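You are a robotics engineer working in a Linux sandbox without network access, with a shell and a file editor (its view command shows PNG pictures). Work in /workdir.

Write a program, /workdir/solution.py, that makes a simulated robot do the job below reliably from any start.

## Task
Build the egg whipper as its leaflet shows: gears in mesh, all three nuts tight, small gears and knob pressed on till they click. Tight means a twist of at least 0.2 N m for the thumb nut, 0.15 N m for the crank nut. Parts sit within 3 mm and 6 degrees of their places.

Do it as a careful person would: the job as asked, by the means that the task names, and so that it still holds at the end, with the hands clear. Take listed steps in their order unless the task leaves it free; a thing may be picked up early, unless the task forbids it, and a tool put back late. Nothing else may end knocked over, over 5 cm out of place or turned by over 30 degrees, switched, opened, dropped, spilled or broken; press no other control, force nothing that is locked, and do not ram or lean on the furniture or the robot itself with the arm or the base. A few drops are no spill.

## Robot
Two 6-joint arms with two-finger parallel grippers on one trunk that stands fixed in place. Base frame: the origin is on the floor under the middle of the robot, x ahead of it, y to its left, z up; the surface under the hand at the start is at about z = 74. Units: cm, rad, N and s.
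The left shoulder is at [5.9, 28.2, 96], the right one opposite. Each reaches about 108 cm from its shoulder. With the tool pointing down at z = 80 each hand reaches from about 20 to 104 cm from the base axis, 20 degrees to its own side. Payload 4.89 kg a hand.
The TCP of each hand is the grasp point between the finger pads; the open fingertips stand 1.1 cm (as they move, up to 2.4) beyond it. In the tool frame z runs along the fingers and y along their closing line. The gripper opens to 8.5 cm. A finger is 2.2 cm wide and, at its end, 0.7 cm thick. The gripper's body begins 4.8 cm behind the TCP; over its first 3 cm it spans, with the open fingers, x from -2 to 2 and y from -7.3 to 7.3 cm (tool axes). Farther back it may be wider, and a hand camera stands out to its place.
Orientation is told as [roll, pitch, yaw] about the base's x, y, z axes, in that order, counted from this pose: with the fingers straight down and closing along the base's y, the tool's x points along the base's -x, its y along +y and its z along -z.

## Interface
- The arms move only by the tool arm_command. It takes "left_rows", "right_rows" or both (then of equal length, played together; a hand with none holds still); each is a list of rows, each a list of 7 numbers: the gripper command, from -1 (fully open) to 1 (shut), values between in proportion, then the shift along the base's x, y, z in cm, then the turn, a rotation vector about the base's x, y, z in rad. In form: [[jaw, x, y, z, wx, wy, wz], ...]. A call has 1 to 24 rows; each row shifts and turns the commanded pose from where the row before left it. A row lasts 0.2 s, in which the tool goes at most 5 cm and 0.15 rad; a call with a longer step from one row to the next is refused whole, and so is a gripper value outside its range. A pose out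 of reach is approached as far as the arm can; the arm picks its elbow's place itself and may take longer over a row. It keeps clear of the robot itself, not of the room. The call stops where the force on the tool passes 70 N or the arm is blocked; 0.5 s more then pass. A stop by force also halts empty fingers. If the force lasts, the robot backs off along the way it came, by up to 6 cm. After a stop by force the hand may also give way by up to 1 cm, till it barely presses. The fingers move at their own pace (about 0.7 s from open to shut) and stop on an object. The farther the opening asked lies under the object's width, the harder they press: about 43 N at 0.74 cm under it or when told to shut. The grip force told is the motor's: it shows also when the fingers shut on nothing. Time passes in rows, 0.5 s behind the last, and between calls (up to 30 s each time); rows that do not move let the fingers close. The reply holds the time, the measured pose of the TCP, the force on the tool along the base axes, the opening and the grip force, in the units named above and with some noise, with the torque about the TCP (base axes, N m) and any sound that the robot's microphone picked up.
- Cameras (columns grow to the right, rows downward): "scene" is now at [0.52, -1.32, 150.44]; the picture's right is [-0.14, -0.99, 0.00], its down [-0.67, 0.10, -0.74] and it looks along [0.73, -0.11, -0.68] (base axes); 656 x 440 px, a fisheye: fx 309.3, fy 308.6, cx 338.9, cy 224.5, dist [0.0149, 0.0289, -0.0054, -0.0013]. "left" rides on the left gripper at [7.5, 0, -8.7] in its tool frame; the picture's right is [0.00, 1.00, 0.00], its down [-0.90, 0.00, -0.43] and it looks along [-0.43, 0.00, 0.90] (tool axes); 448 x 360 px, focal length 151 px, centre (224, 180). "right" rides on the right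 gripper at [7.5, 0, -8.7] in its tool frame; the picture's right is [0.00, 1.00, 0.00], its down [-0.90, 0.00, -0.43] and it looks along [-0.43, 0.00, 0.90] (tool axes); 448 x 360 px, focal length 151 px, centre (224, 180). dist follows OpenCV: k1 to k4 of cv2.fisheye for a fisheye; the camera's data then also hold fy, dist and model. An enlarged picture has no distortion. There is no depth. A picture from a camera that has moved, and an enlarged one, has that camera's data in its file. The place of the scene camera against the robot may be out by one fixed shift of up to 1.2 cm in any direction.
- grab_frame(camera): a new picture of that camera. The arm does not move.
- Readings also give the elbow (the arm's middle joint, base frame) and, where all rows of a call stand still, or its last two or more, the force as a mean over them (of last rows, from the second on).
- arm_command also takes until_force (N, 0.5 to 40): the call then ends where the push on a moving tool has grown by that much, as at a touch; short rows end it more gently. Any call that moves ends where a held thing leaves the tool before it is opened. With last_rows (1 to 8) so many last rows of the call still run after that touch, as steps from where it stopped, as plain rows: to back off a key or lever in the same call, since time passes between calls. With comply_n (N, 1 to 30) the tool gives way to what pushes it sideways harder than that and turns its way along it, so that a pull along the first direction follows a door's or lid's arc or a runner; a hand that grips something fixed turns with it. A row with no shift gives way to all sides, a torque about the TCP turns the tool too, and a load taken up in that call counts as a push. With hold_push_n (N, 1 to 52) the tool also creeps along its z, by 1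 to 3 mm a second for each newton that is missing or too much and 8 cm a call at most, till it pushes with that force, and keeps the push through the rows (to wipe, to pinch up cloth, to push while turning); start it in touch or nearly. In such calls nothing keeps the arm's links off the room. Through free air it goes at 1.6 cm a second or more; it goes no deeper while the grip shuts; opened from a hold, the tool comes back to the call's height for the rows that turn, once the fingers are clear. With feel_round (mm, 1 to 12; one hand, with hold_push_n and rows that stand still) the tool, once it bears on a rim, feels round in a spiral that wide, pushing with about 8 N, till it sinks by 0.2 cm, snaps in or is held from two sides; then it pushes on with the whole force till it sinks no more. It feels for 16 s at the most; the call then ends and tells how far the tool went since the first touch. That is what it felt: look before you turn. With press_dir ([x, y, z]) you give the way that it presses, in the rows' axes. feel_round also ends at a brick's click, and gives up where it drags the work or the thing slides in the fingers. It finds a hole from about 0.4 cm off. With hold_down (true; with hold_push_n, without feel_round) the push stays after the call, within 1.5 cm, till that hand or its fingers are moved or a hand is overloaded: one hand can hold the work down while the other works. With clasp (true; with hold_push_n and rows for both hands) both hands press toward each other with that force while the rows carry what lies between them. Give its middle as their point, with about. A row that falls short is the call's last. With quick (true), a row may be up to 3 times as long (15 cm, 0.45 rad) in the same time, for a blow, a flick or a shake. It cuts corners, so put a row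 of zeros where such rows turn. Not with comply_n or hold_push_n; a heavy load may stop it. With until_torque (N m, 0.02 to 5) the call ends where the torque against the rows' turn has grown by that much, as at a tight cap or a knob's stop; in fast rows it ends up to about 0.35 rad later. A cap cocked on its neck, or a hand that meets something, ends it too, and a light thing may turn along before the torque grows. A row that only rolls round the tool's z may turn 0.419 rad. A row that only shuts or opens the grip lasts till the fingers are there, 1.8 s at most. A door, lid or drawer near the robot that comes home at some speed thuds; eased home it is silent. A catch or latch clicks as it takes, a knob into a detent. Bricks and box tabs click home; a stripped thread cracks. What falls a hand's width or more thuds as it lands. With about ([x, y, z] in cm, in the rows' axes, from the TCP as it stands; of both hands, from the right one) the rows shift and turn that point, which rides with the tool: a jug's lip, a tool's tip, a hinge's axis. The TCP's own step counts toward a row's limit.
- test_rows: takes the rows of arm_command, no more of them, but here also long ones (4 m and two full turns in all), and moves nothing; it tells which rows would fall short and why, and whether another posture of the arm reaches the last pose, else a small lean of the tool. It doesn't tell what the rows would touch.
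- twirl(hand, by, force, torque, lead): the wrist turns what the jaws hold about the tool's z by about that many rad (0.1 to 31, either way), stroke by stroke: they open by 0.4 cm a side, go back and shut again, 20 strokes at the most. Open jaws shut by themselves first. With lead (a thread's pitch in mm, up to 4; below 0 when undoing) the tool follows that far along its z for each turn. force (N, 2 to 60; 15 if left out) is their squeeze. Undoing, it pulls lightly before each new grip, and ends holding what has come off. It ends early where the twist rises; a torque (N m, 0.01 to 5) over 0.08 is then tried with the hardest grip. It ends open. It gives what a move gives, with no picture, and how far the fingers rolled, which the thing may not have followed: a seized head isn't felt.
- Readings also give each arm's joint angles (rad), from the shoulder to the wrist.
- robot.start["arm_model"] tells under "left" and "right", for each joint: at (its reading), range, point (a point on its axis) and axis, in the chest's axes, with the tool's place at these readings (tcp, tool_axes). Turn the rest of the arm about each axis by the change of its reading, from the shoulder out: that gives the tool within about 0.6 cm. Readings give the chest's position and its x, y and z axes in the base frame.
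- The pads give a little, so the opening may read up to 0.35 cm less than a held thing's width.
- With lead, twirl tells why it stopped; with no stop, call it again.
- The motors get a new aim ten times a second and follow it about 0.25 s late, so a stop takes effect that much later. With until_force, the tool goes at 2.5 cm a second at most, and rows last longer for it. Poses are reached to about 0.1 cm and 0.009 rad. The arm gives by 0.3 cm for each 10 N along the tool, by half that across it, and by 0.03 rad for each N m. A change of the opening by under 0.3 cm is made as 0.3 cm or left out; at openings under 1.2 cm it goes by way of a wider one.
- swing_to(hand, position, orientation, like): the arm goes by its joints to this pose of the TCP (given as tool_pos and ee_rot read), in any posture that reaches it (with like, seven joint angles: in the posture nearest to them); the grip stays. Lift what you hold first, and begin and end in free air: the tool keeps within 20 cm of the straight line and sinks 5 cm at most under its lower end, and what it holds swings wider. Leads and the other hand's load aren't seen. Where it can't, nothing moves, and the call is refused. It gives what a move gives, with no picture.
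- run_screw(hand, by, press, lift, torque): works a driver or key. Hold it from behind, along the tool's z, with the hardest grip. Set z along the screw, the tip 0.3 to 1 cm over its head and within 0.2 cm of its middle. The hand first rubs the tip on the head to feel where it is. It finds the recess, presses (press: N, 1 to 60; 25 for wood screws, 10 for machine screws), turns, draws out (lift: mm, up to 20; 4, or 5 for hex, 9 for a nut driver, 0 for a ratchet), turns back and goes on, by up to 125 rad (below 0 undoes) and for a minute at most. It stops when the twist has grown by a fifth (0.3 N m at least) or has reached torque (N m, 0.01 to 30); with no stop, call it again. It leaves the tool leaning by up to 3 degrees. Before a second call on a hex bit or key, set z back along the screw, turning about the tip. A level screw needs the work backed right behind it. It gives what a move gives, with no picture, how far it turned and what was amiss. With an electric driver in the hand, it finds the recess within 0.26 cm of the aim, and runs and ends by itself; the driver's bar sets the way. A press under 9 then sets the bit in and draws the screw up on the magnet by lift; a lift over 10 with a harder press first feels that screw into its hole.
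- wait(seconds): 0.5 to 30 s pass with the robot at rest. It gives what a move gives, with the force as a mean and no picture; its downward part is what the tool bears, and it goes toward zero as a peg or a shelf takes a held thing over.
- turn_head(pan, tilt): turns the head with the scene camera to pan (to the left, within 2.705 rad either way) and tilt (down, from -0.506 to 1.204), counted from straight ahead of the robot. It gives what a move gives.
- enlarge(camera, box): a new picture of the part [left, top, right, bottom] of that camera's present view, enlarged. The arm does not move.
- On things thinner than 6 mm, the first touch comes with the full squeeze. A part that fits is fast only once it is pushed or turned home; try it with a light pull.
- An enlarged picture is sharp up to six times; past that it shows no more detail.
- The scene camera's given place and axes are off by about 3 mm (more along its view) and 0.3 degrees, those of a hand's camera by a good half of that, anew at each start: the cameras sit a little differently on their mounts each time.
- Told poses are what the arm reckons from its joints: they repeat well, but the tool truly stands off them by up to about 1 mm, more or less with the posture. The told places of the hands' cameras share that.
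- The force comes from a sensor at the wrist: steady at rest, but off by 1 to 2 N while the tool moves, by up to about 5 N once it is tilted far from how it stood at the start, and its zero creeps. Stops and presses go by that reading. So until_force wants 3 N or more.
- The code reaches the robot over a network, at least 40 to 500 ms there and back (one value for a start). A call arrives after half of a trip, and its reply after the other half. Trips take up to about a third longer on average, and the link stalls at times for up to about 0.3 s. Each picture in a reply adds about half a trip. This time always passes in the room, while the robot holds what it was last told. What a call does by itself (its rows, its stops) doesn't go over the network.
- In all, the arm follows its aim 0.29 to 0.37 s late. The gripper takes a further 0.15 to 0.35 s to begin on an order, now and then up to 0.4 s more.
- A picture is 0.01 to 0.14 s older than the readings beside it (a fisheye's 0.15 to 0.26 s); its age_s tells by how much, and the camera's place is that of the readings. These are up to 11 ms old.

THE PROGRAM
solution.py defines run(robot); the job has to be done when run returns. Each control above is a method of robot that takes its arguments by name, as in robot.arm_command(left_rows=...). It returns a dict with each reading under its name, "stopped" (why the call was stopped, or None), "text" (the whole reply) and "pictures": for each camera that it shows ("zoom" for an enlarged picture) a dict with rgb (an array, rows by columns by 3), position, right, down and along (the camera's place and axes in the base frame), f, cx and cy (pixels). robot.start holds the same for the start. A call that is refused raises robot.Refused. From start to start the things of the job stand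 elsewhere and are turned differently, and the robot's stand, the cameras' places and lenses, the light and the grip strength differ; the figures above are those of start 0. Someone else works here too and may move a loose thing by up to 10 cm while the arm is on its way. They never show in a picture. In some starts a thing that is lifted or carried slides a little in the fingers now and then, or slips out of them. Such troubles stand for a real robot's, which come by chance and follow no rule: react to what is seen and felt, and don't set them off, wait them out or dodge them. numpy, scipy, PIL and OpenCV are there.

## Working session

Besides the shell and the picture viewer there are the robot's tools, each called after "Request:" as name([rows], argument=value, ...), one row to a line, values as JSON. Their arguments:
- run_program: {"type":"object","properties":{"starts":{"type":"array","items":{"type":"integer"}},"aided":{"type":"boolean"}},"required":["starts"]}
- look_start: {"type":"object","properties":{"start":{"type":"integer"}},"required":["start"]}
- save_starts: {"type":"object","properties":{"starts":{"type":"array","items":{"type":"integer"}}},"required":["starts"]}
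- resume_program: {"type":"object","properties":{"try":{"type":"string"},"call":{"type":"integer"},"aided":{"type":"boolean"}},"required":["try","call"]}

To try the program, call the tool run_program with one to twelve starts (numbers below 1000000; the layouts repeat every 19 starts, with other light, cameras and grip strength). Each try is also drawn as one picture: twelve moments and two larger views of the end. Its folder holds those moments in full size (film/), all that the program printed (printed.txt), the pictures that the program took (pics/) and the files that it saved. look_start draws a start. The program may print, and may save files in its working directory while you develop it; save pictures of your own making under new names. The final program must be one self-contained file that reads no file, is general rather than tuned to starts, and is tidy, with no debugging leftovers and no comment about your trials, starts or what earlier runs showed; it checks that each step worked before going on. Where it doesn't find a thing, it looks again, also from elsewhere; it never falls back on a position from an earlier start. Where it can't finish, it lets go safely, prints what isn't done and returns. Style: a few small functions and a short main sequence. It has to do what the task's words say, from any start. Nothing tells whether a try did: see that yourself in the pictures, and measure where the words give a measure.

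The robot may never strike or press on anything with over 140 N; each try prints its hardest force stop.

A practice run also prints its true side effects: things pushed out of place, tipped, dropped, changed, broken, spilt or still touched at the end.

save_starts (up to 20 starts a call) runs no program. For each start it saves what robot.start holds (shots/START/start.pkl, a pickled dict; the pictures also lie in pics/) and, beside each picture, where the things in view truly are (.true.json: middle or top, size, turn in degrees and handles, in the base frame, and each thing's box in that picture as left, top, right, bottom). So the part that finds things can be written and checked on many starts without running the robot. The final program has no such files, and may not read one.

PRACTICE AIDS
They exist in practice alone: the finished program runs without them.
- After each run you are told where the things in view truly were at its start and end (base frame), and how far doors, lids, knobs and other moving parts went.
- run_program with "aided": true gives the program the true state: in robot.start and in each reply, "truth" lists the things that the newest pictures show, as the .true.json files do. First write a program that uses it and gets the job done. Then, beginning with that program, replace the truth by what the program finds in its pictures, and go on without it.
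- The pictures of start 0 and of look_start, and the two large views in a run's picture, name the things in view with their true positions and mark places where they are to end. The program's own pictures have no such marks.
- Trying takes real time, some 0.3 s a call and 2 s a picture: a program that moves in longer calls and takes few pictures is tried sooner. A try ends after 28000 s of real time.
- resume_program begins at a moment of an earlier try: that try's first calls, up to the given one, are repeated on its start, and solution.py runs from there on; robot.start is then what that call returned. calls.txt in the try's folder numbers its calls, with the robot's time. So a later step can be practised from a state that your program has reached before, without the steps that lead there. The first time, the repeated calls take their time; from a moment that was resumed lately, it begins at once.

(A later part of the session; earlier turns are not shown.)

```bash
cd /workdir && cat src/30_vision.py src/40_arm.py
```

```text
# ---------------------------------------------------------------- vision

class View:
    """A pinhole picture with its camera; for a hand's camera also the tool's pose and the camera's true seat."""

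    def __init__(self, picture, tool=shift(), mount=shift(), gripper=()):
        self.rgb = cv2.GaussianBlur(picture["rgb"].astype("f4"), (0, 0), 0.8)
        self.tool, self.gripper = tool, [(gripper, tool)] if gripper else []
        correction = tool @ mount @ inv(tool)
        self.eye = moved(correction, array([picture["position"]]))[0].astype("f4")
        self.axes = unit(turned(correction, array([picture["right"], picture["down"], picture["along"]]))).astype("f4")
        self.focal, self.centre = float(picture["f"]), array([picture["cx"], picture["cy"]], "f4") - 0.5
        self.open = np.ones(self.rgb.shape[:2], "f4")
        self.cache = {}

    def project(self, points):
        seen = (points - self.eye) @ self.axes.T
        return self.centre + self.focal * seen[..., :2] / seen[..., 2:].clip(0.5)

    def shows(self, pixels):
        return (pixels > 3).all(-1) & (pixels < array(self.rgb.shape[1::-1]) - 4).all(-1)

    def scale(self, point):
        """Pixels to the centimetre at this point."""
        return self.focal / max((point - self.eye) @ self.axes[2], 1.0)

    def outline(self, edges):
        """Where edges lie in the picture, their normals there, and whether they face the camera."""
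        back = unit(self.eye - edges[..., :3])
        aside = np.cross(edges[..., 3:6], back)
        points = edges[..., :3] + edges[..., 9:] * unit(aside)
        pixels = self.project(points)
        along = unit(self.project(points + 0.02 * edges[..., 3:6]) - pixels)
        faces = ((edges[..., 6:9] * back).sum(-1) >= 0) & (norm(aside, axis=-1) > 0.2)
        return pixels, along[..., ::-1] * array([-1, 1], "f4"), faces & self.shows(pixels)

    def likeness(self, colour):
        """How like this colour each pixel is, from 0 to 1."""
        if "tint" not in self.cache:
            self.cache["tint"] = against_table(self)
        if colour not in self.cache:
            low, high = array(COLOURS[colour], "f4")
            off = (self.cache["tint"] - self.cache["tint"].clip(low, high)) / array([0.15, 0.06, 0.06], "f4")
            self.cache[colour] = np.exp(-0.5 * (off * off).sum(2)) * self.open
        return self.cache[colour]

    def cover(self, blocks, frame):
        """Rule out the part of the picture where a known body shows."""
        for x, y, half_x, half_y, corner, bottom, top in blocks:
            rims = [frame_edges(half_x + 0.4, half_y + 0.4, z, x, y, corner + 0.4)[:, :3] for z in (bottom, top)]
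            hull = cv2.convexHull(self.project(moved(frame, np.vstack(rims))).clip(-9999, 9999).astype("i4"))
            cv2.fillConvexPoly(self.open, hull, 0)
        self.cache = {key: value for key, value in self.cache.items() if key not in COLOURS}

    def grain(self, blur):
        """How strong an edge is at each pixel, and its direction as a doubled angle."""
        blur = 2.0 ** round(np.log2(max(blur, 1)))
        if "grain" not in self.cache:
            dx, dy = cv2.Sobel(self.rgb, -1, 1, 0), cv2.Sobel(self.rgb, -1, 0, 1)
            xx, yy, xy = (dx * dx).sum(2), (dy * dy).sum(2), (dx * dy).sum(2)
            faint = (0.3 * self.rgb.mean(2) + 12) ** 2
            self.cache["grain"] = np.dstack([xx - yy, 2 * xy]) / (xx + yy + faint)[..., None]
        if blur not in self.cache:
            self.cache[blur] = cv2.GaussianBlur(self.cache["grain"], (0, 0), blur) * float(np.hypot(1, blur / 2))
        return self.cache[blur]


def sample(image, pixels):
    flat = pixels.reshape(-1, 2).astype("f4")
    padded = np.r_[flat, np.zeros((-len(flat) % 1024, 2), "f4")].reshape(-1, 1024, 2)
    values = cv2.remap(image, padded, None, cv2.INTER_LINEAR)
    return values.reshape(-1, *image.shape[2:])[:len(flat)].reshape(pixels.shape[:-1] + image.shape[2:])


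def mosaic(pictures, focal=1200.0):
    """One evenly exposed picture from overlapping enlargements of the same view."""
    corners = array([(array([[0, 0], p["rgb"].shape[1::-1]]) - [p["cx"], p["cy"]]) * focal / p["f"] for p in pictures])
    low = corners.min((0, 1))
    size = (corners.max((0, 1)) - low).astype(int)
    canvas = np.zeros((size[1], size[0], 3), "f4")
    for picture, corner in zip(pictures, corners):
        zoom = focal / picture["f"]
        left, top = corner[0] - low + (zoom - 1) / 2
        solid = np.dstack([picture["rgb"] + 1.0, np.ones(picture["rgb"].shape[:2])]).astype("f4")
        layer = cv2.warpAffine(solid, array([[zoom, 0, left], [0, zoom, top]]), tuple(size))
        new, old = layer[..., 3] > 0.999, canvas[..., 0] > 0
        gain = np.median(canvas[new & old] / layer[new & old, :3], 0) if (new & old).any() else 1
        canvas[new & ~old] = gain * layer[new & ~old, :3]
    return dict(pictures[0], rgb=canvas, f=focal, cx=-low[0], cy=-low[1])


def tint(rgb):
    light = np.log(rgb + 8)
    return np.stack([light.mean(-1), light[..., 0] - light[..., 1], light[..., 2] - light[..., 1]], -1)


def against_table(view):
    """Each pixel's tint less that of the bare table around it."""
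    tints = tint(view.rgb)
    small = cv2.resize(tints, None, fx=1 / 8, fy=1 / 8, interpolation=cv2.INTER_AREA)
    table = np.median(small[norm(small[..., 1:] - WOOD, axis=2) < 0.13], 0)
    bare = ((abs(small - table) < (0.7, 0.1, 0.12)).all(2) * 1.0)[..., None]
    blur = 0.4 * view.focal / (view.eye[2] - TABLE)
    near = cv2.GaussianBlur(np.dstack([bare * small, bare]), (0, 0), blur)
    ground = (near[..., :3] + 0.01 * table) / (near[..., 3:] + 0.01)
    return tints - cv2.resize(ground.astype("f4"), tints.shape[1::-1])


def colour_score(view, kind, frame, places):
    """How well the picture's colours bear out the pose when it is shifted by each of the places."""
    def shown(colour, points):
        return sample(view.likeness(colour), view.project((points + places[..., None, :]).astype("f4")))

    (colour, spots), *others = kind.spots.items()
    around = moved(frame, kind.middle[None]) + ring(kind.span + 2.0, 0, count=8)[:, :3]
    score = shown(colour, moved(frame, spots)).mean(-1)
    if colour not in ("wood", "brass"):
        score = score * (1.3 - shown(colour, around).mean(-1)).clip(max=1)
    for colour, spots in others:
        score = score * (0.5 + 0.5 * shown(colour, moved(frame, spots)).mean(-1))
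    return score


def edge_score(view, edges, poses, step):
    """How well the picture's edges bear out each of the poses, if these lie about a step apart."""
    pixels, normal, shown = view.outline(placed(poses.astype("f4"), edges.astype("f4")))
    grain = sample(view.grain(0.5 * step * view.scale(poses[0, :3, 3])), pixels)
    agree = grain[..., 0] * (normal[..., 0] ** 2 - normal[..., 1] ** 2) + grain[..., 1] * 2 * normal.prod(-1)
    return (agree * shown * sample(view.open, pixels)).sum(-1) / np.maximum(shown.sum(-1), 0.5 * len(edges))


def thinned(rows, count):
    return rows[np.unique(np.linspace(0, len(rows) - 1, count).astype(int))]


def climb(rate, spread, size, draws=120, finest=0.06):
    """The best-rated small change of a pose, with its rating; spread says how far to look in each of six ways."""
    dice, change = np.random.default_rng(0), np.zeros(6)
    while True:
        step = max(spread[:3].max(), 0.6 * size * spread[3:].max()) / 2
        changes = change + np.r_[np.zeros((1, 6)), dice.uniform(-1, 1, (draws, 6)) * spread]
        rates = rate(changes, step)
        change, spread = changes[rates.argmax()], 0.6 * spread
        if step < finest:
            return rates.max(), change


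def table_extent(view):
    """The lowest and highest x and y of the wooden top that the arms can work on."""
    xs, ys = np.arange(27, 130, 0.5), np.arange(-58, 70, 0.5)
    wood = sample(view.likeness("wood"), view.project(grid(xs, ys, [TABLE]))).reshape(len(xs), -1) > 0.5
    far = xs[np.argmax((wood[:, ys < 44].mean(1) < 0.2) & (xs > 98) | (xs == xs[-1]))]
    return array([[xs[0], ys[0]], [far, ys[wood[xs < far].mean(0) > 0.65].max()]])


def distinct(rated, count, apart):
    """The best of the rated poses, leaving out those that nearly repeat a better one."""
    rates, poses = array([rate for rate, _ in rated]), array([frame for _, frame in rated])
    kept = []
    while len(kept) < count and (rates > 0).any():
        best = rates.argmax()
        kept.append(rated[best])
        rates[(norm(poses[:, :3, 3] - poses[best, :3, 3], axis=1) < apart)
              & (norm(poses[:, :3, :3] - poses[best, :3, :3], axis=(1, 2)) < 1.0)] = 0
    return kept


def candidates(view, kind, area, count=6):
    """Where on the table things of this kind seem to lie: (score, pose), the likeliest first."""
    step, size = kind.step, kind.span
    places = grid(*(np.arange(low, high, step) for low, high in area.T), [TABLE])
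    places = places[view.shows(view.project(places + kind.middle * UP))]
    seeds = []
    for rest in kind.rests:
        period = kind.period if rest[2, 2] > 0.5 else 2 * pi
        yaws = np.arange(0, period, 1.5 * step / size) if period else [0.0]
        for frame in spin(yaws) @ rest:
            colours = colour_score(view, kind, frame, places)
            best = np.argsort(-colours)[:max(2500, 40000 // len(yaws))]
            best = best[colours[best] > 0.3]
            if len(best):
                poses = pose(places[best]) @ frame
                rates = colours[best] * (0.15 + edge_score(view, thinned(kind.edges, 48), poses, step))
                seeds += [(rates[i], poses[i]) for i in np.argsort(-rates)[:400]]
    edges = thinned(kind.edges, 100)

    def improved(frame, spread, *effort):
        def rate(changes, step):
            poses = nudged(frame, changes)
            return colour_score(view, kind, poses, np.zeros(3)) * (0.15 + edge_score(view, edges, poses, step))

        score, change = climb(rate, spread, size, *effort)
        return score, nudged(frame, change)

    spread = array([step, step, 8 * kind.lean, kind.lean, kind.lean, step / size])
    seeds = [improved(frame, spread, 24, step / 4) for _, frame in distinct(seeds, 6 * count, 2.5 * step)]
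    return distinct([improved(frame, spread / 2) for _, frame in distinct(seeds, count, 2.5 * step)], count, 2.5 * step)


def in_sight(eyes, points, bodies):
    """Whether the points can be seen from the eyes past the bodies, which are (blocks, pose) pairs."""
    back = eyes[..., None, :] - points
    starts, free = points + 0.25 * unit(back), np.ones(back.shape[:-1], bool)
    for blocks, frame in bodies:
        start, way = moved(inv(frame), starts), turned(inv(frame), 0.9 * back) + 1e-9
        for one in blocks:
            enter, leave = np.sort((array(one[5:]) - start[..., 2:]) / way[..., 2:]).clip(0, 1).T
            nearest = (((one[:2] - start[..., :2]) * way[..., :2]).sum(-1) / (way[..., :2] ** 2).sum(-1)).T
            shares = [enter + part * (leave - enter) for part in (0.15, 0.5, 0.85)] + [nearest.clip(enter, leave)]
            inside = distance(start + array([share.T for share in shares])[..., None] * way, [one]).min(0)
            free &= inside > -0.02
    return free


def nearest_edges(view, pixels, normal, window):
    """For each pixel, how far along its normal the likeliest edge lies, and that edge's strength."""
    offsets = np.arange(-2 * window - 1.5, 2 * window + 1.6, 0.5)
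    across = pixels[:, None] + offsets[:, None] * normal[:, None]
    profile = sum(sample(view.rgb, across + k * normal[:, None, ::-1] * [1, -1]) for k in (-1.2, 0, 1.2)) / 3
    slope, offsets = norm(profile[:, 2:] - profile[:, :-2], axis=2), offsets[2:-2]
    before, peak, after = slope[:, :-2], slope[:, 1:-1], slope[:, 2:]
    merit = ((peak >= before) & (peak > after) & (peak > 2.5)) * np.sqrt(peak) * np.exp(-0.5 * (offsets / window) ** 2)
    best = np.arange(len(pixels)), merit.argmax(1)
    between = 0.25 * (before - after)[best] / np.minimum(before - 2 * peak + after, -1e-6)[best]
    return offsets[best[1]] + between.clip(-0.5, 0.5), peak[best] * (merit[best] > 0)


def fit(views, edges, where, x, spread, window=0.08):
    """Fit the numbers x so that edges[i] at the pose where(x, views[i]) lie on the edges in that view.

    Returns x and the share of the edges that the pictures bear out.
    """
    spread = np.maximum(spread, 1e-5)
    for shrink in (1, 0.7, 0.5, 0.4, 0.3, 0.3):
        slopes, gaps, weights, widths = [], [], [], []
        for view, rows in zip(views, edges):
            frames = array([where(x + change, view) for change in np.r_[[0 * x], 1e-3 * np.eye(len(x))]])
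            pixels, normal, shown = view.outline(placed(frames, rows))
            pixels, normal = pixels[:, shown[0]], normal[0, shown[0]]
            if len(normal):
                width = max(1.5, shrink * window * view.scale(moved(frames[0], rows[shown[0], :3]).mean(0)))
                gap, strength = nearest_edges(view, pixels[0], normal, width)
                slopes += list(((pixels[1:] - pixels[0]) * normal).sum(-1).T / 1e-3)
                gaps, weights, widths = [*gaps, *gap], [*weights, *(strength / 12).clip(max=1)], widths + [width] * len(gap)
        if len(gaps) < 12:
            return x, 0.0
        slopes, gaps, weights, widths, step = array(slopes), array(gaps), array(weights), array(widths), 0 * x
        for _ in range(6):
            trust = 0.3 * weights / (1 + ((gaps - slopes @ step) / (0.5 * widths)) ** 2) ** 2 * 1.5 / widths
            step = np.linalg.solve(slopes.T @ (slopes * trust[:, None]) + np.diag(spread ** -2),
                                   slopes.T @ (trust * gaps) - x / spread ** 2)
        x = x + step
    return x, np.mean((abs(gaps - slopes @ step) < widths) & (weights > 0))


def visible(view, edges, frame, bodies):
    """Those of a thing's edges that neither the bodies nor the gripper hide in this view."""
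    rows = placed(frame, edges)
    points = rows[:, :3] + 1.1 * rows[:, 9:] * unit(np.cross(rows[:, 3:6], view.eye - rows[:, :3]))
    return edges[in_sight(view.eye, points, bodies + view.gripper)]


def refine(views, kind, frame, spread, bodies, search=None, axes=shift()):
    """A thing's exact pose, and how well the views bear it out.

    The given pose is trusted to the spread, which counts along and about the axes; the edges
    are looked for as far off as the search.
    """
    def at(x):
        return nudged(frame, turned(axes, x.reshape(-1, 3)).reshape(x.shape))

    def seen(there):
        return [visible(view, kind.edges, there, bodies + [(kind.blocks, there)]) for view in views]

    def rate(xs, step):
        return sum(edge_score(view, thinned(some, 150), at(xs), step) for view, some in zip(views, rows) if len(some))

    rows, spread = seen(frame), array(spread, float)
    if not any(len(some) for some in rows):
        return frame, 0.0
    _, x = climb(rate, spread if search is None else array(search, float), kind.span, 200, 0.03)
    x, support = fit(views, seen(at(x)), lambda x, view: at(x), x, spread)
    return at(x), support
# ---------------------------------------------------------------- the arms

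DOWN = pose(turn=(0, pi, 0))
CAMERA = array([7.5, 0.0, -8.66])
CAMERA_SEAT = pose(CAMERA, (0, -0.4447, 0)) @ spin(pi / 2)
WIDE_OPEN = 8.5


def fingertip(opening):
    """How far the fingertips stand beyond the TCP."""
    return np.interp(opening, [0, 1.2, 2.5, 4.2, 6.4, 8.5], [2.39, 2.43, 2.40, 2.22, 1.78, 1.08])


def finger_blocks(opening):
    tip, half = fingertip(opening), opening / 2
    links = min(4.0, 7.3 - half) / 2
    return [one for side in (-1, 1) for one in (
        block(1.1, 0.42, tip - 3.7, tip, y=side * (half + 0.42)),
        block(1.6, 1.1, tip - 5.8, tip - 3.4, y=side * (half + 1.4)),
        block(2.0, links, tip - 8.0, tip - 5.6, y=side * (half + links)))]


def balls(blocks):
    """Balls that fill the blocks: rows of x, y, z, radius."""
    rows = []
    for x, y, half_x, half_y, corner, bottom, top in blocks:
        halves = array([half_x, half_y, (top - bottom) / 2])
        radius = min(halves.min(), 4.0) if corner == 0 else min(max(halves.min(), corner / 3), 4.0)
        inner = (halves - radius).clip(0)
        centres = grid(*(np.linspace(-h, h, int(np.ceil(1.3 * h / max(radius, 0.5))) + 1) for h in inner))
        rows.append(np.c_[centres + [x, y, (top + bottom) / 2], np.full(len(centres), radius)])
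    return np.vstack(rows)


def gripper_balls(opening):
    return balls(finger_blocks(opening) + [
        block(2.0, 6.0 + 0.16 * opening, -10, -5.6), drum(3.9, -26, -8),
        block(3.0, 1.4, -11.5, -8.0, x=6.3), block(1.6, 2.0, -12, -8.2, x=-4.1)])


class Arm:
    """One arm with its gripper and camera."""

    def __init__(self, robot, side):
        self.robot, self.side, self.sign = robot, side, 1 if side == "left" else -1
        self.shoulder = array([6.0, 42.0 * self.sign, 96.0])
        self.rest = shift(38, 53 * self.sign, 112) @ DOWN
        self.mount, self.jaw = None, -1.0
        self.load, self.hold = None, None    # the thing in the fingers, and its pose in the tool's frame
        self.drift = shift()                 # from the pose in the readings to the steadier one in the pictures
        self.read(robot.start)
        self.aim = self.tool

    def read(self, reply):
        turn = Rotation.from_euler("xyz", reply[self.side + "_ee_rot"]).as_rotvec()
        self.tool = self.drift @ pose(reply[self.side + "_tool_pos"], turn) @ DOWN
        self.opening, self.force = reply[self.side + "_opening"], array(reply[self.side + "_contact_force"])
        self.moment = array(reply[self.side + "_moment"])
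        return reply

    def wrist(self, tools):
        """The wrist's middle, the axis across the arm's plane, and the axis of the fifth joint."""
        middle = tools[..., :3, 3] - 24.2 * tools[..., :3, 2]
        out = (middle - self.shoulder)[..., :2]
        swing = np.arctan2(out[..., 1], out[..., 0]) + self.sign * np.arcsin(13.6 / norm(out, axis=-1).clip(14))
        across = spin(swing)[..., :3, 1]
        return middle, across, np.cross(tools[..., :3, 2], across)

    def roll(self, tools):
        """The last joint's angle."""
        fifth = self.wrist(tools)[2]
        return np.arctan2((tools[..., :3, 1] * fifth).sum(-1), -(tools[..., :3, 0] * fifth).sum(-1))

    def reaches(self, tools):
        middle, across, fifth = self.wrist(tools)
        stretch = norm(middle - 10 * unit(fifth) + 13.6 * self.sign * across - self.shoulder, axis=-1)
        return (stretch < 80.7) & (stretch > 24) & (norm(fifth, axis=-1) > 0.4) & (abs(self.roll(tools)) < 2.9)

    def body(self, tools, opening):
        """Balls that stand for the gripper and the wrist: their centres and their radii."""
        hand = gripper_balls(opening)
        middle, across, fifth = self.wrist(tools)
        joints = [middle - back * unit(fifth) + aside * self.sign * across
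                  for back, aside in ((-2, 0), (4, 0), (10, 0), (10, 7), (10, 14))]
        return np.concatenate([moved(tools, hand[:, :3]), np.stack(joints, -2)], -2), np.r_[hand[:, 3], [5.0] * 5]

    def between(self, start, end, step=4.0):
        """Poses that lead to the end pose on a straight line, the last joint keeping within its range."""
        rolls = self.roll(array([start, end]))
        count = int(1 + norm((end - start)[:3, 3]) / step)
        while True:
            share = np.arange(count + 1) / count
            poses = start + share[:, None, None] * (end - start)
            z = poses[:, :3, 2] = unit(poses[:, :3, 2])
            back, roll = -unit(self.wrist(poses)[2]), (rolls[0] + share * (rolls[1] - rolls[0]))[:, None]
            poses[:, :3, 0] = np.cos(roll) * back + np.sin(roll) * np.cross(z, back)
            poses[:, :3, 1] = np.cross(z, poses[:, :3, 0])
            sharpest = norm(turn_of(poses[1:] @ inv(poses[:-1])), axis=1).max() / 0.14
            if sharpest < 1 or count > 200:
                return poses[1:]
            count = int(count * min(sharpest, 3)) + 1

    def follow(self, poses, **options):
        """Play the poses, one a row. Returns the reply; only a stop that the options ask for is no trouble."""
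        for first in range(0, len(poses), 24):
            path = np.r_[[self.aim], poses[first:first + 24]]
            rows = np.c_[np.full(len(path) - 1, self.jaw), np.diff(path[:, :3, 3], axis=0), turn_of(path[1:] @ inv(path[:-1]))]
            reply = self.read(self.robot.arm_command(**{self.side + "_rows": rows.tolist()}, **options))
            self.aim = self.tool if reply["stopped"] or "hold_push_n" in options or "comply_n" in options else path[-1]
            if reply["stopped"]:
                if not options:
                    raise Trouble(f"the {self.side} arm stopped: {reply['stopped']}")
                break
        return reply

    def slide(self, way, step=2.0, **options):
        count = int(1 + norm(way) / step)
        return self.follow(pose(np.outer(np.arange(1, count + 1) / count, way)) @ self.aim, **options)

    def move(self, goal, step=4.0, **options):
        return self.follow(self.between(self.aim, goal, step), **options)

    def lift(self, height, step=2.0, **options):
        return self.slide(height * UP, step, **options)

    def open_to(self, opening):
        self.jaw = float(np.clip(1 - 2 * opening / WIDE_OPEN, -1, 1))
        return self.follow([self.aim])

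    def look(self, point, radius):
        """An enlarged picture of what lies within the radius of the point."""
        seen = moved(inv(self.tool @ CAMERA_SEAT), point[None])[0]
        middle = (array([224, 180]) + 151.3 * seen[:2] / max(seen[2], 1)).clip(20, [428, 340])
        half = max(30, 160 * radius / max(seen[2], 1)) * array([1.24, 1])
        box = np.r_[middle - half, middle + half].clip(0, [448, 360, 448, 360])
        picture = self.robot.enlarge(camera=self.side, box=[int(edge) for edge in box])["pictures"]["zoom"]
        axes = Rotation.from_matrix(np.c_[picture["right"], picture["down"], picture["along"]])
        tool = pose(picture["position"], axes.as_rotvec()) @ inv(CAMERA_SEAT)
        self.drift = pose((tool - self.tool)[:3, 3]) @ self.drift
        self.aim = self.tool = tool
        return View(picture, tool, shift() if self.mount is None else self.mount, finger_blocks(self.opening))
```

```bash
cd /workdir && cat src/50_bench.py src/60_hands.py
```

```text
# ---------------------------------------------------------------- the bench and the way over it

@dataclass(eq=False)
class Thing:
    kind: Kind
    pose: np.ndarray
    mounted: bool = False


class Bench:
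    """The robot, and what is known to stand on the table."""

    def __init__(self, robot):
        self.robot, self.things, self.area = robot, [], None
        self.arms = [Arm(robot, "left"), Arm(robot, "right")]

    def all(self, kind, mounted=False):
        return [thing for thing in self.things if thing.kind is kind and thing.mounted == mounted]

    @property
    def base(self):
        return self.all(BASE, mounted=True)[0]

    def bodies(self, near, reach, skip=None):
        """The solid bodies within reach of the points, but for the thing to skip and what the hands hold."""
        skipped = [skip] + [arm.load for arm in self.arms]
        return [(thing.kind.blocks, thing.pose) for thing in self.things if thing not in skipped
                and norm(near[..., :2] - thing.pose[:2, 3], axis=-1).min() < reach + thing.kind.radius]

    def gaps(self, arm, tools, opening, skip=None, carried=False):
        """For each pose of the tool, how far each ball of the arm (and its load) keeps from the room."""
        centres, radii = arm.body(tools, opening)
        if carried and arm.load:
            load = balls(arm.load.kind.blocks)
            centres, radii = np.concatenate([centres, moved(tools @ arm.hold, load[:, :3])], -2), np.r_[radii, load[:, 3]]
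        gaps = np.minimum(centres[..., 2] - TABLE, self.area[1, 0] - centres[..., 0] if self.area is not None else 99)
        for blocks, frame in self.bodies(centres, 8, skip):
            gaps = np.minimum(gaps, distance(moved(inv(frame), centres), blocks))
        return gaps - radii

    def clearance(self, arm, tools):
        return self.gaps(arm, tools, arm.opening, carried=True).min(-1)

    def route(self, arm, goal):
        """The shortest of some plain routes that keeps clear of everything."""
        ends = array([arm.aim, goal])
        needed = min(2.0, self.clearance(arm, ends).min() - 0.15)
        inward = unit((arm.shoulder - ends[:, :3, 3]) * [1, 1, 0])
        plans = [[]]
        for height, backs in itertools.product(TABLE + array([8, 12, 16, 20, 24, 28, 33, 39]), itertools.product((0, 6, 15), repeat=2)):
            plans.append([pose(back * way + UP * max(height - end[2, 3], 0)) @ end for end, way, back in zip(ends, inward, backs)])
        for plan in sorted(plans, key=lambda plan: norm(np.diff(array([ends[0], *plan, goal])[:, :3, 3], axis=0), axis=1).sum()):
            legs = [leg for leg in zip([ends[0], *plan], [*plan, goal]) if norm(leg[1] - leg[0]) > 1e-6] or [ends]
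            poses = np.concatenate([arm.between(*leg, step=1.5) for leg in legs])
            if arm.reaches(poses[:-1]).all() and self.clearance(arm, poses).min() > needed:
                return np.concatenate([arm.between(*leg) for leg in legs])
        raise Trouble(f"the {arm.side} arm finds no clear way")

    def travel(self, arm, goal):
        for other in self.arms:
            if other is not arm and not other.load:
                self.park(other)
        arm.follow(self.route(arm, goal))

    def park(self, arm):
        if norm(arm.aim - arm.rest) > 1:
            arm.follow(self.route(arm, arm.rest))

    def vantage(self, arm, tool, points, skip=None):
        """A clear pose near the tool's from which the camera sees the points, as nearly from above as may be."""
        middle = points.mean(0)
        above = (middle - moved(tool, CAMERA[None])[0]) * [1, 1, 0]
        steps = np.arange(-12, 12.1, 2.0)
        tools = pose(grid(steps, steps, [3, 5, 7.5, 10, 14, 19]) + above) @ tool
        eyes = moved(tools, CAMERA[None])[:, 0]
        costs = norm(eyes[:, :2] - middle[:2], axis=1) / (eyes[:, 2] - middle[2]).clip(1) + 0.02 * (eyes[:, 2] - middle[2])
        good = arm.reaches(tools) & (self.clearance(arm, tools) > 1.5)
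        if not good.any():
            raise Trouble(f"the {arm.side} camera cannot get a view")
        tools, eyes, costs = tools[good], eyes[good], costs[good]
        bodies = self.bodies(middle, 12, skip) + [(finger_blocks(arm.opening), tools)]
        if arm.load:
            bodies.append((arm.load.kind.blocks, tools @ arm.hold))
        return tools[(costs - 2 * in_sight(eyes, points, bodies).mean(-1)).argmin()]

    def hiding(self, view, thing):
        """The bodies that may hide the thing in this view."""
        held = [(arm.load.kind.blocks, arm.tool @ arm.hold) for arm in self.arms if arm.load not in (None, thing)]
        return self.bodies(thing.pose[:3, 3], thing.kind.radius + 10, thing) + held


# ---------------------------------------------------------------- finding things

def overview(bench):
    """The whole table from the head's camera, with both arms out of the way."""
    for arm in bench.arms:
        bench.park(arm)
    bench.robot.turn_head(pan=0, tilt=0.8)
    boxes = [[u - 72, v - 72, u + 72, v + 72] for u in (338, 225, 455) for v in (275, 175)]
    return View(mosaic([bench.robot.enlarge(camera="scene", box=box)["pictures"]["zoom"] for box in boxes]))


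def survey(bench):
    view = overview(bench)
    bench.area = table_extent(view)
    for kind in SEARCH_ORDER:
        found = candidates(view, kind, bench.area)
        if found and found[0][0] > LEAST_SCORE.get(kind, 0.3):
            bench.things.append(Thing(kind, found[0][1], mounted=kind is BASE))
            view.cover(kind.blocks, found[0][1])


def calibrate(bench, arm):
    """Learn how the hand's camera truly sits, from views of the base at several turns of the wrist."""
    base, views = bench.base, []
    middle = base.pose[:3, 3] + 5 * UP
    for yaw in (-2.2, -0.7, 0.8, 2.3):
        tool = shift(*middle[:2], TABLE + 24) @ DOWN
        bench.travel(arm, tool @ spin(yaw - arm.roll(tool)))
        views.append(arm.look(middle, 13))
    _, frame = candidates(views[0], BASE, middle[:2] + array([[-4, -4], [4, 4]]))[0]
    frame, _ = refine(views, BASE, frame, (0.5, 0.5, 0.2, 0.003, 0.003, 0.05), [])

    def mount(x):
        return pose(CAMERA + x[6:9], x[9:]) @ pose(-CAMERA)

    edges = [visible(view, BASE.edges, frame, [(BASE.blocks, frame)]) for view in views]
    frame[2, 3] = TABLE
    x, support = fit(views, edges, lambda x, view: view.tool @ inv(view.tool @ mount(x)) @ nudged(frame, x[:6]), np.zeros(12),
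                     array([0.5, 0.5, 0.01, 0.002, 0.002, 0.05, 0.3, 0.3, 0.3, 0.006, 0.006, 0.006]), window=0.4)
    if support < 0.6:
        raise Trouble(f"the {arm.side} camera does not see the base well")
    arm.mount, base.pose = mount(x), nudged(frame, x[:6])
# ---------------------------------------------------------------- picking up and putting down

def grasps(thing):
    """The poses of the tool that would grip the thing where it lies, one list for each pitch."""
    grip, frame = GRIPS[thing.kind], thing.pose
    if frame[2, 2] > 0.7:
        frames, below = frame @ spin(grip.yaws) @ pose(grip.point, (grip.lean, 0, 0)), grip.below
        if thing.kind.period > pi:
            frames = frame @ pose(grip.point) @ spin(grip.yaws)
    else:
        point = moved(frame, array([grip.point]))[0]
        frames = pose(point) @ spin(np.arctan2(frame[1, 2], frame[0, 2]) + array(ACROSS))
        below = min(point[2] - TABLE - 0.2, 1.5)
    out = []
    for pitch in grip.pitches:
        sine = np.sin(pitch)
        aside = np.clip(1.4 * sine, -0.45, 0.45)
        depth = (below - (1.1 - abs(aside)) * abs(sine)) / np.cos(pitch)
        out.append(frames @ pose(turn=(0, pitch, 0)) @ DOWN @ shift(aside, 0, depth - fingertip(grip.width)))
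    return out


def awkwardness(bench, arm, tools, opening, thing):
    """How tight each pose of the tool is for the arm; infinite where it cannot be taken."""
    gaps = bench.gaps(arm, tools, opening, skip=thing)
    cost = np.log1p(np.exp(-gaps / 0.8).sum(-1)) + 0.03 * arm.roll(tools) ** 2 + 2.5 * abs(1 + tools[:, 2, 2]) ** 0.5
    able = arm.reaches(tools) & arm.reaches(shift(z=6) @ tools) & (gaps.min(-1) > -0.1) & (tools[:, 2, 2] < -0.45)
    return np.where(able, cost, np.inf)


def choose_grasp(bench, thing, seats, arms, upright=False):
    """The best arm, grasp and seat for the thing; None if no grasp serves both where it lies and where it goes."""
    width, plans = GRIPS[thing.kind].width, []
    for arm, tools in itertools.product(arms, grasps(thing)):
        costs = awkwardness(bench, arm, tools, width + 1.3, thing) + 0.04 * abs(tools[:, 1, 3] - arm.shoulder[1])
        costs += 0.1 * norm((tools - arm.aim)[:, :3, :3], axis=(1, 2))
        for i in np.argsort(costs)[:2]:
            there = seats @ inv(thing.pose) @ tools[i]
            if np.isfinite(costs[i]) and not (upright and there[0, 2, 2] > -0.998):
                totals = costs[i] + awkwardness(bench, arm, there, width + 0.8, thing)
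                plans.append((totals.min(), arm, tools[i], seats[totals.argmin()]))
    best = min(plans, key=lambda plan: plan[0], default=(np.inf,))
    return best[1:] if np.isfinite(best[0]) else None


def middle_of(thing):
    return moved(thing.pose, thing.kind.middle[None])[0]


def resting_spread(kind):
    return array([0.2, 0.2, 0.1 + 8 * kind.lean, 0.004 + kind.lean, 0.004 + kind.lean, 0.08])


def inspect(bench, arm, thing, tool):
    """Look down on a loose thing and measure it; returns the view."""
    kind = thing.kind
    bench.travel(arm, bench.vantage(arm, tool, moved(thing.pose, thinned(kind.edges, 16)[:, :3]), thing))
    for reach in (3.5, 13):
        found = candidates(arm.look(middle_of(thing), kind.span + reach), kind, thing.pose[:2, 3] + array([[-1], [1]]) * (reach + 2), 4)
        if found:
            guess = Thing(kind, found[0][1])
            view = arm.look(middle_of(guess), kind.span + 0.7)
            frame, support = refine([view], kind, guess.pose, resting_spread(kind), bench.hiding(view, thing))
            if support > 0.55:
                thing.pose = frame
                return view
    raise Trouble(f"the {kind.name} is not where it was")


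def feel_down(arm, depth, force=4.0, step=0.25):
    """Go down by the depth, or until something is touched; returns how much of the way is left."""
    goal = arm.aim[2, 3] - depth
    reply = arm.lift(-depth, step, until_force=force)
    return arm.tool[2, 3] - goal if reply["stopped"] else 0.0


def check_hold(bench, arm, spread=(0.02, 0.02, 0.02, 0.005, 0.01, 0.005)):
    """Measure how the load sits in the fingers; it may have slid."""
    thing, kind = arm.load, arm.load.kind
    if abs(arm.opening - GRIPS[kind].width + 0.1) > 0.35:
        raise Trouble(f"the {kind.name} is not in the fingers")
    thing.pose = arm.tool @ arm.hold
    view = arm.look(middle_of(thing), kind.span + 1.0)
    before = arm.tool @ arm.hold
    thing.pose, support = refine([view], kind, before, spread, [], np.maximum(spread, (0.15, 0.1, 0.15, 0, 0, 0)), arm.tool)
    if support < 0.65:
        thing.pose, support = refine([view], kind, before, (0.6, 0.3, 0.8, 0.05, 0.25, 0.1), [], axes=arm.tool)
    if support < 0.5:
        raise Trouble(f"the {kind.name} has shifted in the fingers")
    arm.hold = inv(arm.tool) @ thing.pose


def pick(bench, thing, seats, upright=False):
    """Take the thing up so that it can go to one of the seats; returns the arm and that seat."""
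    kind, grip = thing.kind, GRIPS[thing.kind]
    arm, tool, _ = choose_grasp(bench, thing, seats, bench.arms, upright)
    arm.jaw = 1 - 2 * min(grip.width + 1.4, WIDE_OPEN) / WIDE_OPEN
    first = inspect(bench, arm, thing, tool)
    arm, tool, seat = choose_grasp(bench, thing, seats, [arm], upright)
    bench.travel(arm, shift(z=grip.below + 2.5) @ tool)
    view = arm.look(middle_of(thing), kind.span + 0.7)
    hold = inv(tool) @ thing.pose
    thing.pose, support = refine([first, view], kind, thing.pose, resting_spread(kind) / 2, bench.hiding(view, thing))
    if support < 0.55:
        raise Trouble(f"the {kind.name} has moved")
    arm.move(shift(z=grip.below + 1.5) @ thing.pose @ inv(hold))
    if feel_down(arm, grip.below + 1.5, 5.0, 0.4) > 0.2:
        raise Trouble(f"the fingers met something beside the {kind.name}")
    arm.open_to(0)
    arm.load, arm.hold = thing, inv(arm.tool) @ thing.pose
    check_hold(bench, arm, (0.04, 0.15, 0.06, 0.015, 0.01, 0.03))
    arm.lift(3.0, 0.7)
    return arm, seat


def remeasure(bench, view, part, spread, search=None):
    """Measure a mounted part anew; a plate takes the whole assembly along. Returns the support."""
    frame, support = refine([view], part.kind, part.pose, spread, bench.hiding(view, part), search)
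    change = frame @ inv(part.pose)
    for thing in bench.things:
        if support > 0.5 and (thing is part or thing.mounted and part.kind in PLATES):
            thing.pose = change @ thing.pose
    return support


def sight(bench, arm, host, tool, points):
    """Measure the assembly and then the host from above the points, which are given in its frame."""
    bench.travel(arm, bench.vantage(arm, tool, moved(host.pose, points)))
    plate = next(thing for kind in PLATES for thing in bench.all(kind, mounted=True))
    view = arm.look(moved(plate.pose, plate.kind.edges[:, :3]).mean(0), plate.kind.span)
    if remeasure(bench, view, plate, (0.5, 0.5, 0.03, 0.002, 0.002, 0.06)) < 0.5:
        raise Trouble("the whipper is not where it was")
    points = moved(host.pose, points)
    view = arm.look(points.mean(0), norm(points - points.mean(0), axis=1).max() + 1.2)
    turn = 0.003 if host.kind in PLATES else 0.16
    if remeasure(bench, view, host, (0.25, 0.25, 0.03, 0.002, 0.002, turn)) < 0.5:
        raise Trouble(f"the {host.kind.name} does not show well")


def line_up(bench, arm, goal):
    """Bring the load to the goal by what the camera sees of it, in the smallest steps that the arm can make."""
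    for attempt in range(5):
        check_hold(bench, arm)
        turn = turn_of(goal @ inv(arm.load.pose))
        turn = 0.009 * np.round(turn / 0.009) * (abs(turn) > 0.005 + 0.002 * attempt)
        target = nudged(arm.aim, np.r_[0, 0, 0, turn])
        way = (goal - target @ arm.hold)[:3, 3]
        way = 0.1 * np.round(way / 0.1) * (abs(way) > array([0.055, 0.055, 0.2]) + 0.005 * attempt)
        if not (way.any() or turn.any()):
            return
        arm.move(pose(way) @ target, 1.0)
```

```bash
cd /workdir && cat tools/dev.py tools/m2.py tools/m4.py tools/load.py tools/vv.py tools/ed.py tools/build.sh
```

```text
# ======== development harness (not part of the final program)
import pickle as _pk, time as _tm, os as _os, sys as _sys
np.set_printoptions(precision=3, suppress=True, linewidth=170)
class _Robot:
    def __init__(s, r): s._r, s.n, s.start, s.Refused = r, 0, r.start, r.Refused
    def __getattr__(s, name):
        f = getattr(s._r, name)
        def call(**k):
            out = f(**k); s.n += 1; s.t = out.get('time') or getattr(s, 't', 0); s.truth = out.get('truth') or getattr(s, 'truth', [])
            print('#%d' % (s.n + _BASECALL[0]), name, out['text'], file=_FULL, flush=True)
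            side = 'left' if 'left_rows' in k or k.get('hand') == 'left' else 'right'
            opts = {a: b for a, b in k.items() if not a.endswith('_rows')}
            first = out['text'].split('\n')
            sound = [(a, b if len(str(b)) < 300 else '') for a, b in out.items() if not a.startswith(('left', 'right', 'chest', 'head', 'time', 'text', 'stopped', 'pictures', 'truth'))]
            if name in ('arm_command', 'twirl', 'wait') and (opts or out['stopped'] or sound or name != 'arm_command'):
                log('  #%d r%.0f %s %s z=%.2f F=%s M=%s open=%.2f %s %s' % (s.n + _BASECALL[0], _tm.time() - _T0, name[:5], opts, out[side + '_tool_pos'][2], np.round(out[side + '_contact_force'], 1), np.round(out[side + '_moment'], 2), out[side + '_opening'], (out['stopped'] or '').replace('the force on the tool changed by as much as was asked; the commanded pose now lies on the row', 'FORCE').split("'s line")[0][:260], sound or ''))
            s.last = out
            return out
        return call
_LOG = open('log.txt', 'w'); _FULL = open('full.txt', 'w')
def log(*a): print(*a, file=_LOG, flush=True)
_N = [0]
def _draw(views, kind, frame, edges, tag, bodies=[]):
    for v in views[-1:]:
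        im = v.rgb.clip(0, 255).astype('u1').copy(); uv, n, ok = v.outline(placed(frame, visible(v, edges, frame, bodies + [(kind.blocks, frame)])))
        for a in uv[ok]: cv2.circle(im, tuple(int(x) for x in a * 16), 14, (0, 255, 0), -1, cv2.LINE_AA, 4)
        cv2.putText(im, tag, (3, 14), 0, .5, (255, 0, 255), 1); cv2.imwrite('v%03d.jpg' % _N[0], im[..., ::-1])
_refine = refine
def refine(views, kind, frame, spread, bodies, search=None, axes=shift()):
    F, sup = _refine(views, kind, frame, spread, bodies, search, axes); _N[0] += 1; edges = None
    log('  v%03d fit %s n=%d sup=%.2f at %s d=%s tilt=%s dyaw=%.3f' % (_N[0], kind.name, len(views), sup, F[:3, 3], (F - frame)[:3, 3] @ axes[:3, :3], F[:2, 2], turn_of(F @ inv(frame))[2]))
    _draw(views, kind, F, kind.edges if edges is None else edges, '%d %s %.2f' % (_N[0], kind.name, sup), bodies)
    if _KEEP: _pk.dump(([(v.rgb.clip(0,255).astype('u1'), v.eye, v.axes, v.focal, v.centre, v.tool, v.gripper) for v in views], kind.name, frame, spread, bodies, F), open('f%03d.pkl' % _N[0], 'wb'))
    return F, sup
_KEEP = True
_KINDS = {k.name: k for k in SEARCH_ORDER}
def save_state(b, name):
    st = dict(things=[(t.kind.name, t.pose, t.mounted) for t in b.things], area=b.area, call=b.robot.n + _BASECALL[0],
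              arms=[(a.mount, a.jaw, (a.aim, a.drift), b.things.index(a.load) if a.load else None, a.hold) for a in b.arms])
    _pk.dump(st, open('state_%s.pkl' % name, 'wb')); log('== %s done: call %d t=%s real=%.0f' % (name, st['call'], b.robot.t, _tm.time() - _T0))
_BASECALL = [0]; _T0 = _tm.time()
def load_state(b, path):
    st = _pk.load(open(path, 'rb')); b.things = [Thing(_KINDS[n], p, m) for n, p, m in st['things']]; b.area = st['area']; _BASECALL[0] = st['call']
    for a, (m, j, aim, l, h) in zip(b.arms, st['arms']): a.mount, a.jaw, (a.aim, a.drift), a.load, a.hold = m, j, aim, None if l is None else b.things[l], h

def tru(b, word):
    for t in b.robot.truth:
        if word in t['name']: log('   TRUE', t['name'], 'W', moved(inv(b.base.pose), array([t['centre']]))[0], 'yaw', t['yaw'], 'tilt', t.get('tilt'), t.get('foot_top_z'))
def snap(b, name, point=None, half=40):
    """scene camera close-up"""
    p = b.robot.grab_frame(camera='scene')['pictures']['scene'] if not hasattr(b, '_cam') else b._cam; b._cam = p
    q = array([p['right'], p['down'], p['along']]) @ ((b.base.pose[:3, 3] + 10 * UP if point is None else point) - p['position'])
    r = np.hypot(*q[:2]); u = array([p['cx'], p['cy']]) + p['f'] * np.arctan2(r, q[2]) * q[:2] / r
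    z = b.robot.enlarge(camera='scene', box=[int(x) for x in (*(u - half), *(u + half))])['pictures']['zoom']
    cv2.imwrite(name + '.jpg', z['rgb'][..., ::-1])
def put(bench, arm, host, local, entry, points, force=6, step=0.3, off=(0,0), mesh=None, feel=True):
    thing=arm.load
    goal = lambda h: shift(*off,h) @ host.pose @ local
    sight(bench, arm, host, goal(entry) @ inv(arm.hold), points)
    if mesh:
        remeasure(bench, arm.look(middle_of(mesh), 3), mesh, (.1,.1,.03,.002,.002,.27))
        a = np.arctan2(*(goal(0) - mesh.pose)[1::-1, 3]); pa, pb = mesh.kind.period, thing.kind.period
        want = a + pi + pb * (0.5 - (yaw_of(mesh.pose) - a) / pa)
        local = local @ spin(wrap(want - yaw_of(goal(0)), pb))
    bench.travel(arm, goal(entry+1.0) @ inv(arm.hold))
    line_up(bench, arm, goal(entry+1.0))
    log('lined', (thing.pose-goal(entry+1))[:3,3], turn_of(thing.pose@inv(goal(0)))*1000)
    feel_down(arm, entry+1+.8, force, step)
    left=lambda: ((arm.tool@arm.hold)-goal(0))[:3,3]
    log('left',left())
    if left()[2]>.25 and feel:
        arm.follow([arm.aim]*2, hold_push_n=8, feel_round=3, press_dir=[0,0,-1]); log('left',left())
    return left
def release(bench, arm):
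    thing=arm.load
    thing.pose=arm.tool@arm.hold
    arm.open_to(GRIPS[thing.kind].width+1.0); arm.load=None; thing.mounted=True
    arm.lift(3)
    v=arm.look(middle_of(thing),thing.kind.span+1)
    thing.pose,_=refine([v],thing.kind,thing.pose,(.15,.15,.2,.02,.02,.03),bench.hiding(v,thing))
    log('in base',(inv(bench.base.pose)@thing.pose)[:3,3]); tru(bench, thing.kind.name)
ALL=spin(np.arange(24)*pi/12)
TOPS=[ring(0.35,14.4,*at,count=6)[:,:3] for at in POSTS]
def step(bench, kind, host, at, entry, points, turns=ALL, **k):
    arm,seat=pick(bench,bench.all(kind)[0],host.pose@shift(*at)@turns); thing=arm.load
    left=put(bench,arm,host,inv(host.pose)@seat,entry,points,**k)
    return arm,thing,left
def settle(bench,thing,host,at):
    thing.pose=pose(moved(host.pose,array([at]))[0])@spin(yaw_of(thing.pose))
def run(robot):
    bench=Bench(_Robot(robot)); R=bench.robot
    load_state(bench,'/workdir/runs/017_start0/state_nuton.pkl'); _BASECALL[0]=298
    base=bench.base; arm=bench.arms[0]; arm.read(robot.start); arm.aim=arm.tool; thing=arm.load
    def tighten(thing):
        for i in range(3):
            arm.read(R.twirl(hand=arm.side,by=31,force=15,torque=0.28,lead=1.25)); arm.aim=arm.tool
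            log(R.last['text'].split('\n')[-4:])
            if R.last['fingers rolled']<30.5: break
        arm.load=None; thing.mounted=True; settle(bench,thing,base,(*at,13.2)); arm.jaw=1-2*arm.opening/8.5
        arm.lift(3)
        v=arm.look(middle_of(thing),2.5); thing.pose,_=refine([v],THUMB_NUT,thing.pose,(.15,.15,.4,.005,.005,0),[]); tru(bench,'thumb'); tru(bench,'base'); tru(bench,'bridge')
    at=POSTS[1]; tighten(thing)
    save_state(bench,'nut1')
    at=POSTS[0]
    arm,seat=pick(bench,bench.all(THUMB_NUT)[0],base.pose@shift(*at,13.2)@ALL,upright=True); thing=arm.load
    left=put(bench,arm,base,inv(base.pose)@seat,1.2,TOPS[0],feel=False)
    tighten(thing)
    save_state(bench,'nut2')
"""exec the src files into a namespace for offline tests"""
import glob,sys,pickle,json,time
sys.path.insert(0,'/workdir/tools')
from mont import mont
for _f in sorted(glob.glob('/workdir/src/[0-9]*.py')):
    exec(compile(open(_f).read(),_f,'exec'),globals())
np.set_printoptions(precision=3,suppress=True,linewidth=160)
def survey(s): return pickle.load(open(glob.glob(f'/workdir/runs/00[67]_start{19+s}/sv.pkl')[0],'rb'))
NAMES={'whipper base':'base','whipper bowl':'bowl','gear deck':'deck','bridge plate':'bridge','spacer sleeve':'sleeve','crank arm':'crank','yolk strainer':'strainer','crank knob':'knob'}
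def truth(s):
    T={}
    for f in glob.glob(f'/workdir/shots/{s}/pics/*.true.json'):
        for t in json.load(open(f))['things']: T[t['name'],tuple(t['centre'])]=dict(t,name=NAMES.get(t['name'],t['name']))
    return list(T.values())
def draw(v,E,im=None,z=1,col=(0,255,0)):
    if im is None: im=cv2.resize(v.rgb.clip(0,255).astype('u1'),None,fx=z,fy=z,interpolation=cv2.INTER_CUBIC)
    uv,n,ok=v.outline(E)
    for a in uv[ok]: cv2.circle(im,tuple(int(x) for x in ((a+.5)*z-.5)*16),16,col,-1,cv2.LINE_AA,4)
    return im
KINDS={k.name:k for k in SEARCH_ORDER}
def fitfile(run,n):
    vs,name,frame,spread,bodies,F=pickle.load(open(glob.glob(f'/workdir/runs/{run:03d}_*')[0]+f'/f{n:03d}.pkl','rb')); out=[]
    for rgb,eye,axes,focal,centre,tool,gr in vs:
        v=View.__new__(View); v.rgb=rgb.astype('f4'); v.eye,v.axes,v.focal,v.centre,v.tool,v.gripper=eye,axes,focal,centre,tool,gr; v.open=np.ones(rgb.shape[:2],'f4'); v.cache={}; out.append(v)
    return out,KINDS[name],frame,spread,bodies,F
def radial(v,F,z,r0,r1,a0=0,a1=2*pi,x=0,y=0,n=360,m=120):
    a=np.linspace(a0,a1,n); r=np.linspace(r0,r1,m)
    P=np.stack([x+r[:,None]*np.cos(a),y+r[:,None]*np.sin(a),z+0*r[:,None]*a],-1)
    return sample(v.rgb,v.project(moved(F,P.reshape(-1,3))).reshape(m,n,2)).clip(0,255).astype('u1')
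def refit(run,n,spread=None,search=None,z=1,axes=shift()):
    vs,k,fr,sp,b,F=fitfile(run,n); G,sup=refine(vs,k,fr,sp if spread is None else spread,b,search,axes)
    print(run,n,k.name,'sup %.2f'%sup,G[:3,3],'vs old',(G-F)[:3,3],G[:2,2])
    return draw(vs[-1],placed(G,visible(vs[-1],k.edges,G,b+[(k.blocks,G)])),z=z)
"""vv.py RUN n n n ... -> /tmp/vv.png montage of overlay pics"""
import sys,cv2,glob,numpy as np
run=glob.glob(f'/workdir/runs/{int(sys.argv[1]):03d}_*')[0] if sys.argv[1].isdigit() else sys.argv[1]
ims=[cv2.imread(f'{run}/v{int(n):03d}.jpg') for n in sys.argv[2:]]
W,H=448,360
def fit(im):
    s=min(W/im.shape[1],H/im.shape[0]); im=cv2.resize(im,None,fx=s,fy=s); o=np.zeros((H,W,3),'u1'); o[:im.shape[0],:im.shape[1]]=im[:H,:W]; return o
ims=[fit(i) for i in ims]; c=min(3,len(ims))
while len(ims)%c: ims.append(ims[0]*0)
cv2.imwrite('/tmp/vv.png',np.vstack([np.hstack(ims[i:i+c]) for i in range(0,len(ims),c)]))
def sub(p,*pairs):
    p='/workdir/'+p; s=open(p).read()
    for a,b in pairs:
        assert s.count(a)==1,(p,a,s.count(a)); s=s.replace(a,b)
    open(p,'w').write(s)
def between(p,a,b,new):
    p='/workdir/'+p; s=open(p).read(); i=s.index(a); j=s.index(b,i+1) if b else len(s)
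    open(p,'w').write(s[:i]+new+s[j:])
#!/bin/bash
# usage: build.sh [dev main file]; concatenates src/*.py (+ optional dev tail) into solution.py
cd /workdir
first=1; : > /tmp/built.py
for f in src/[0-9]*.py "$@"; do [ $first = 1 ] || printf '\n\n' >> /tmp/built.py; first=0; cat $f >> /tmp/built.py; done
python3 -m py_compile /tmp/built.py && cp /tmp/built.py solution.py && wc -l solution.py
```

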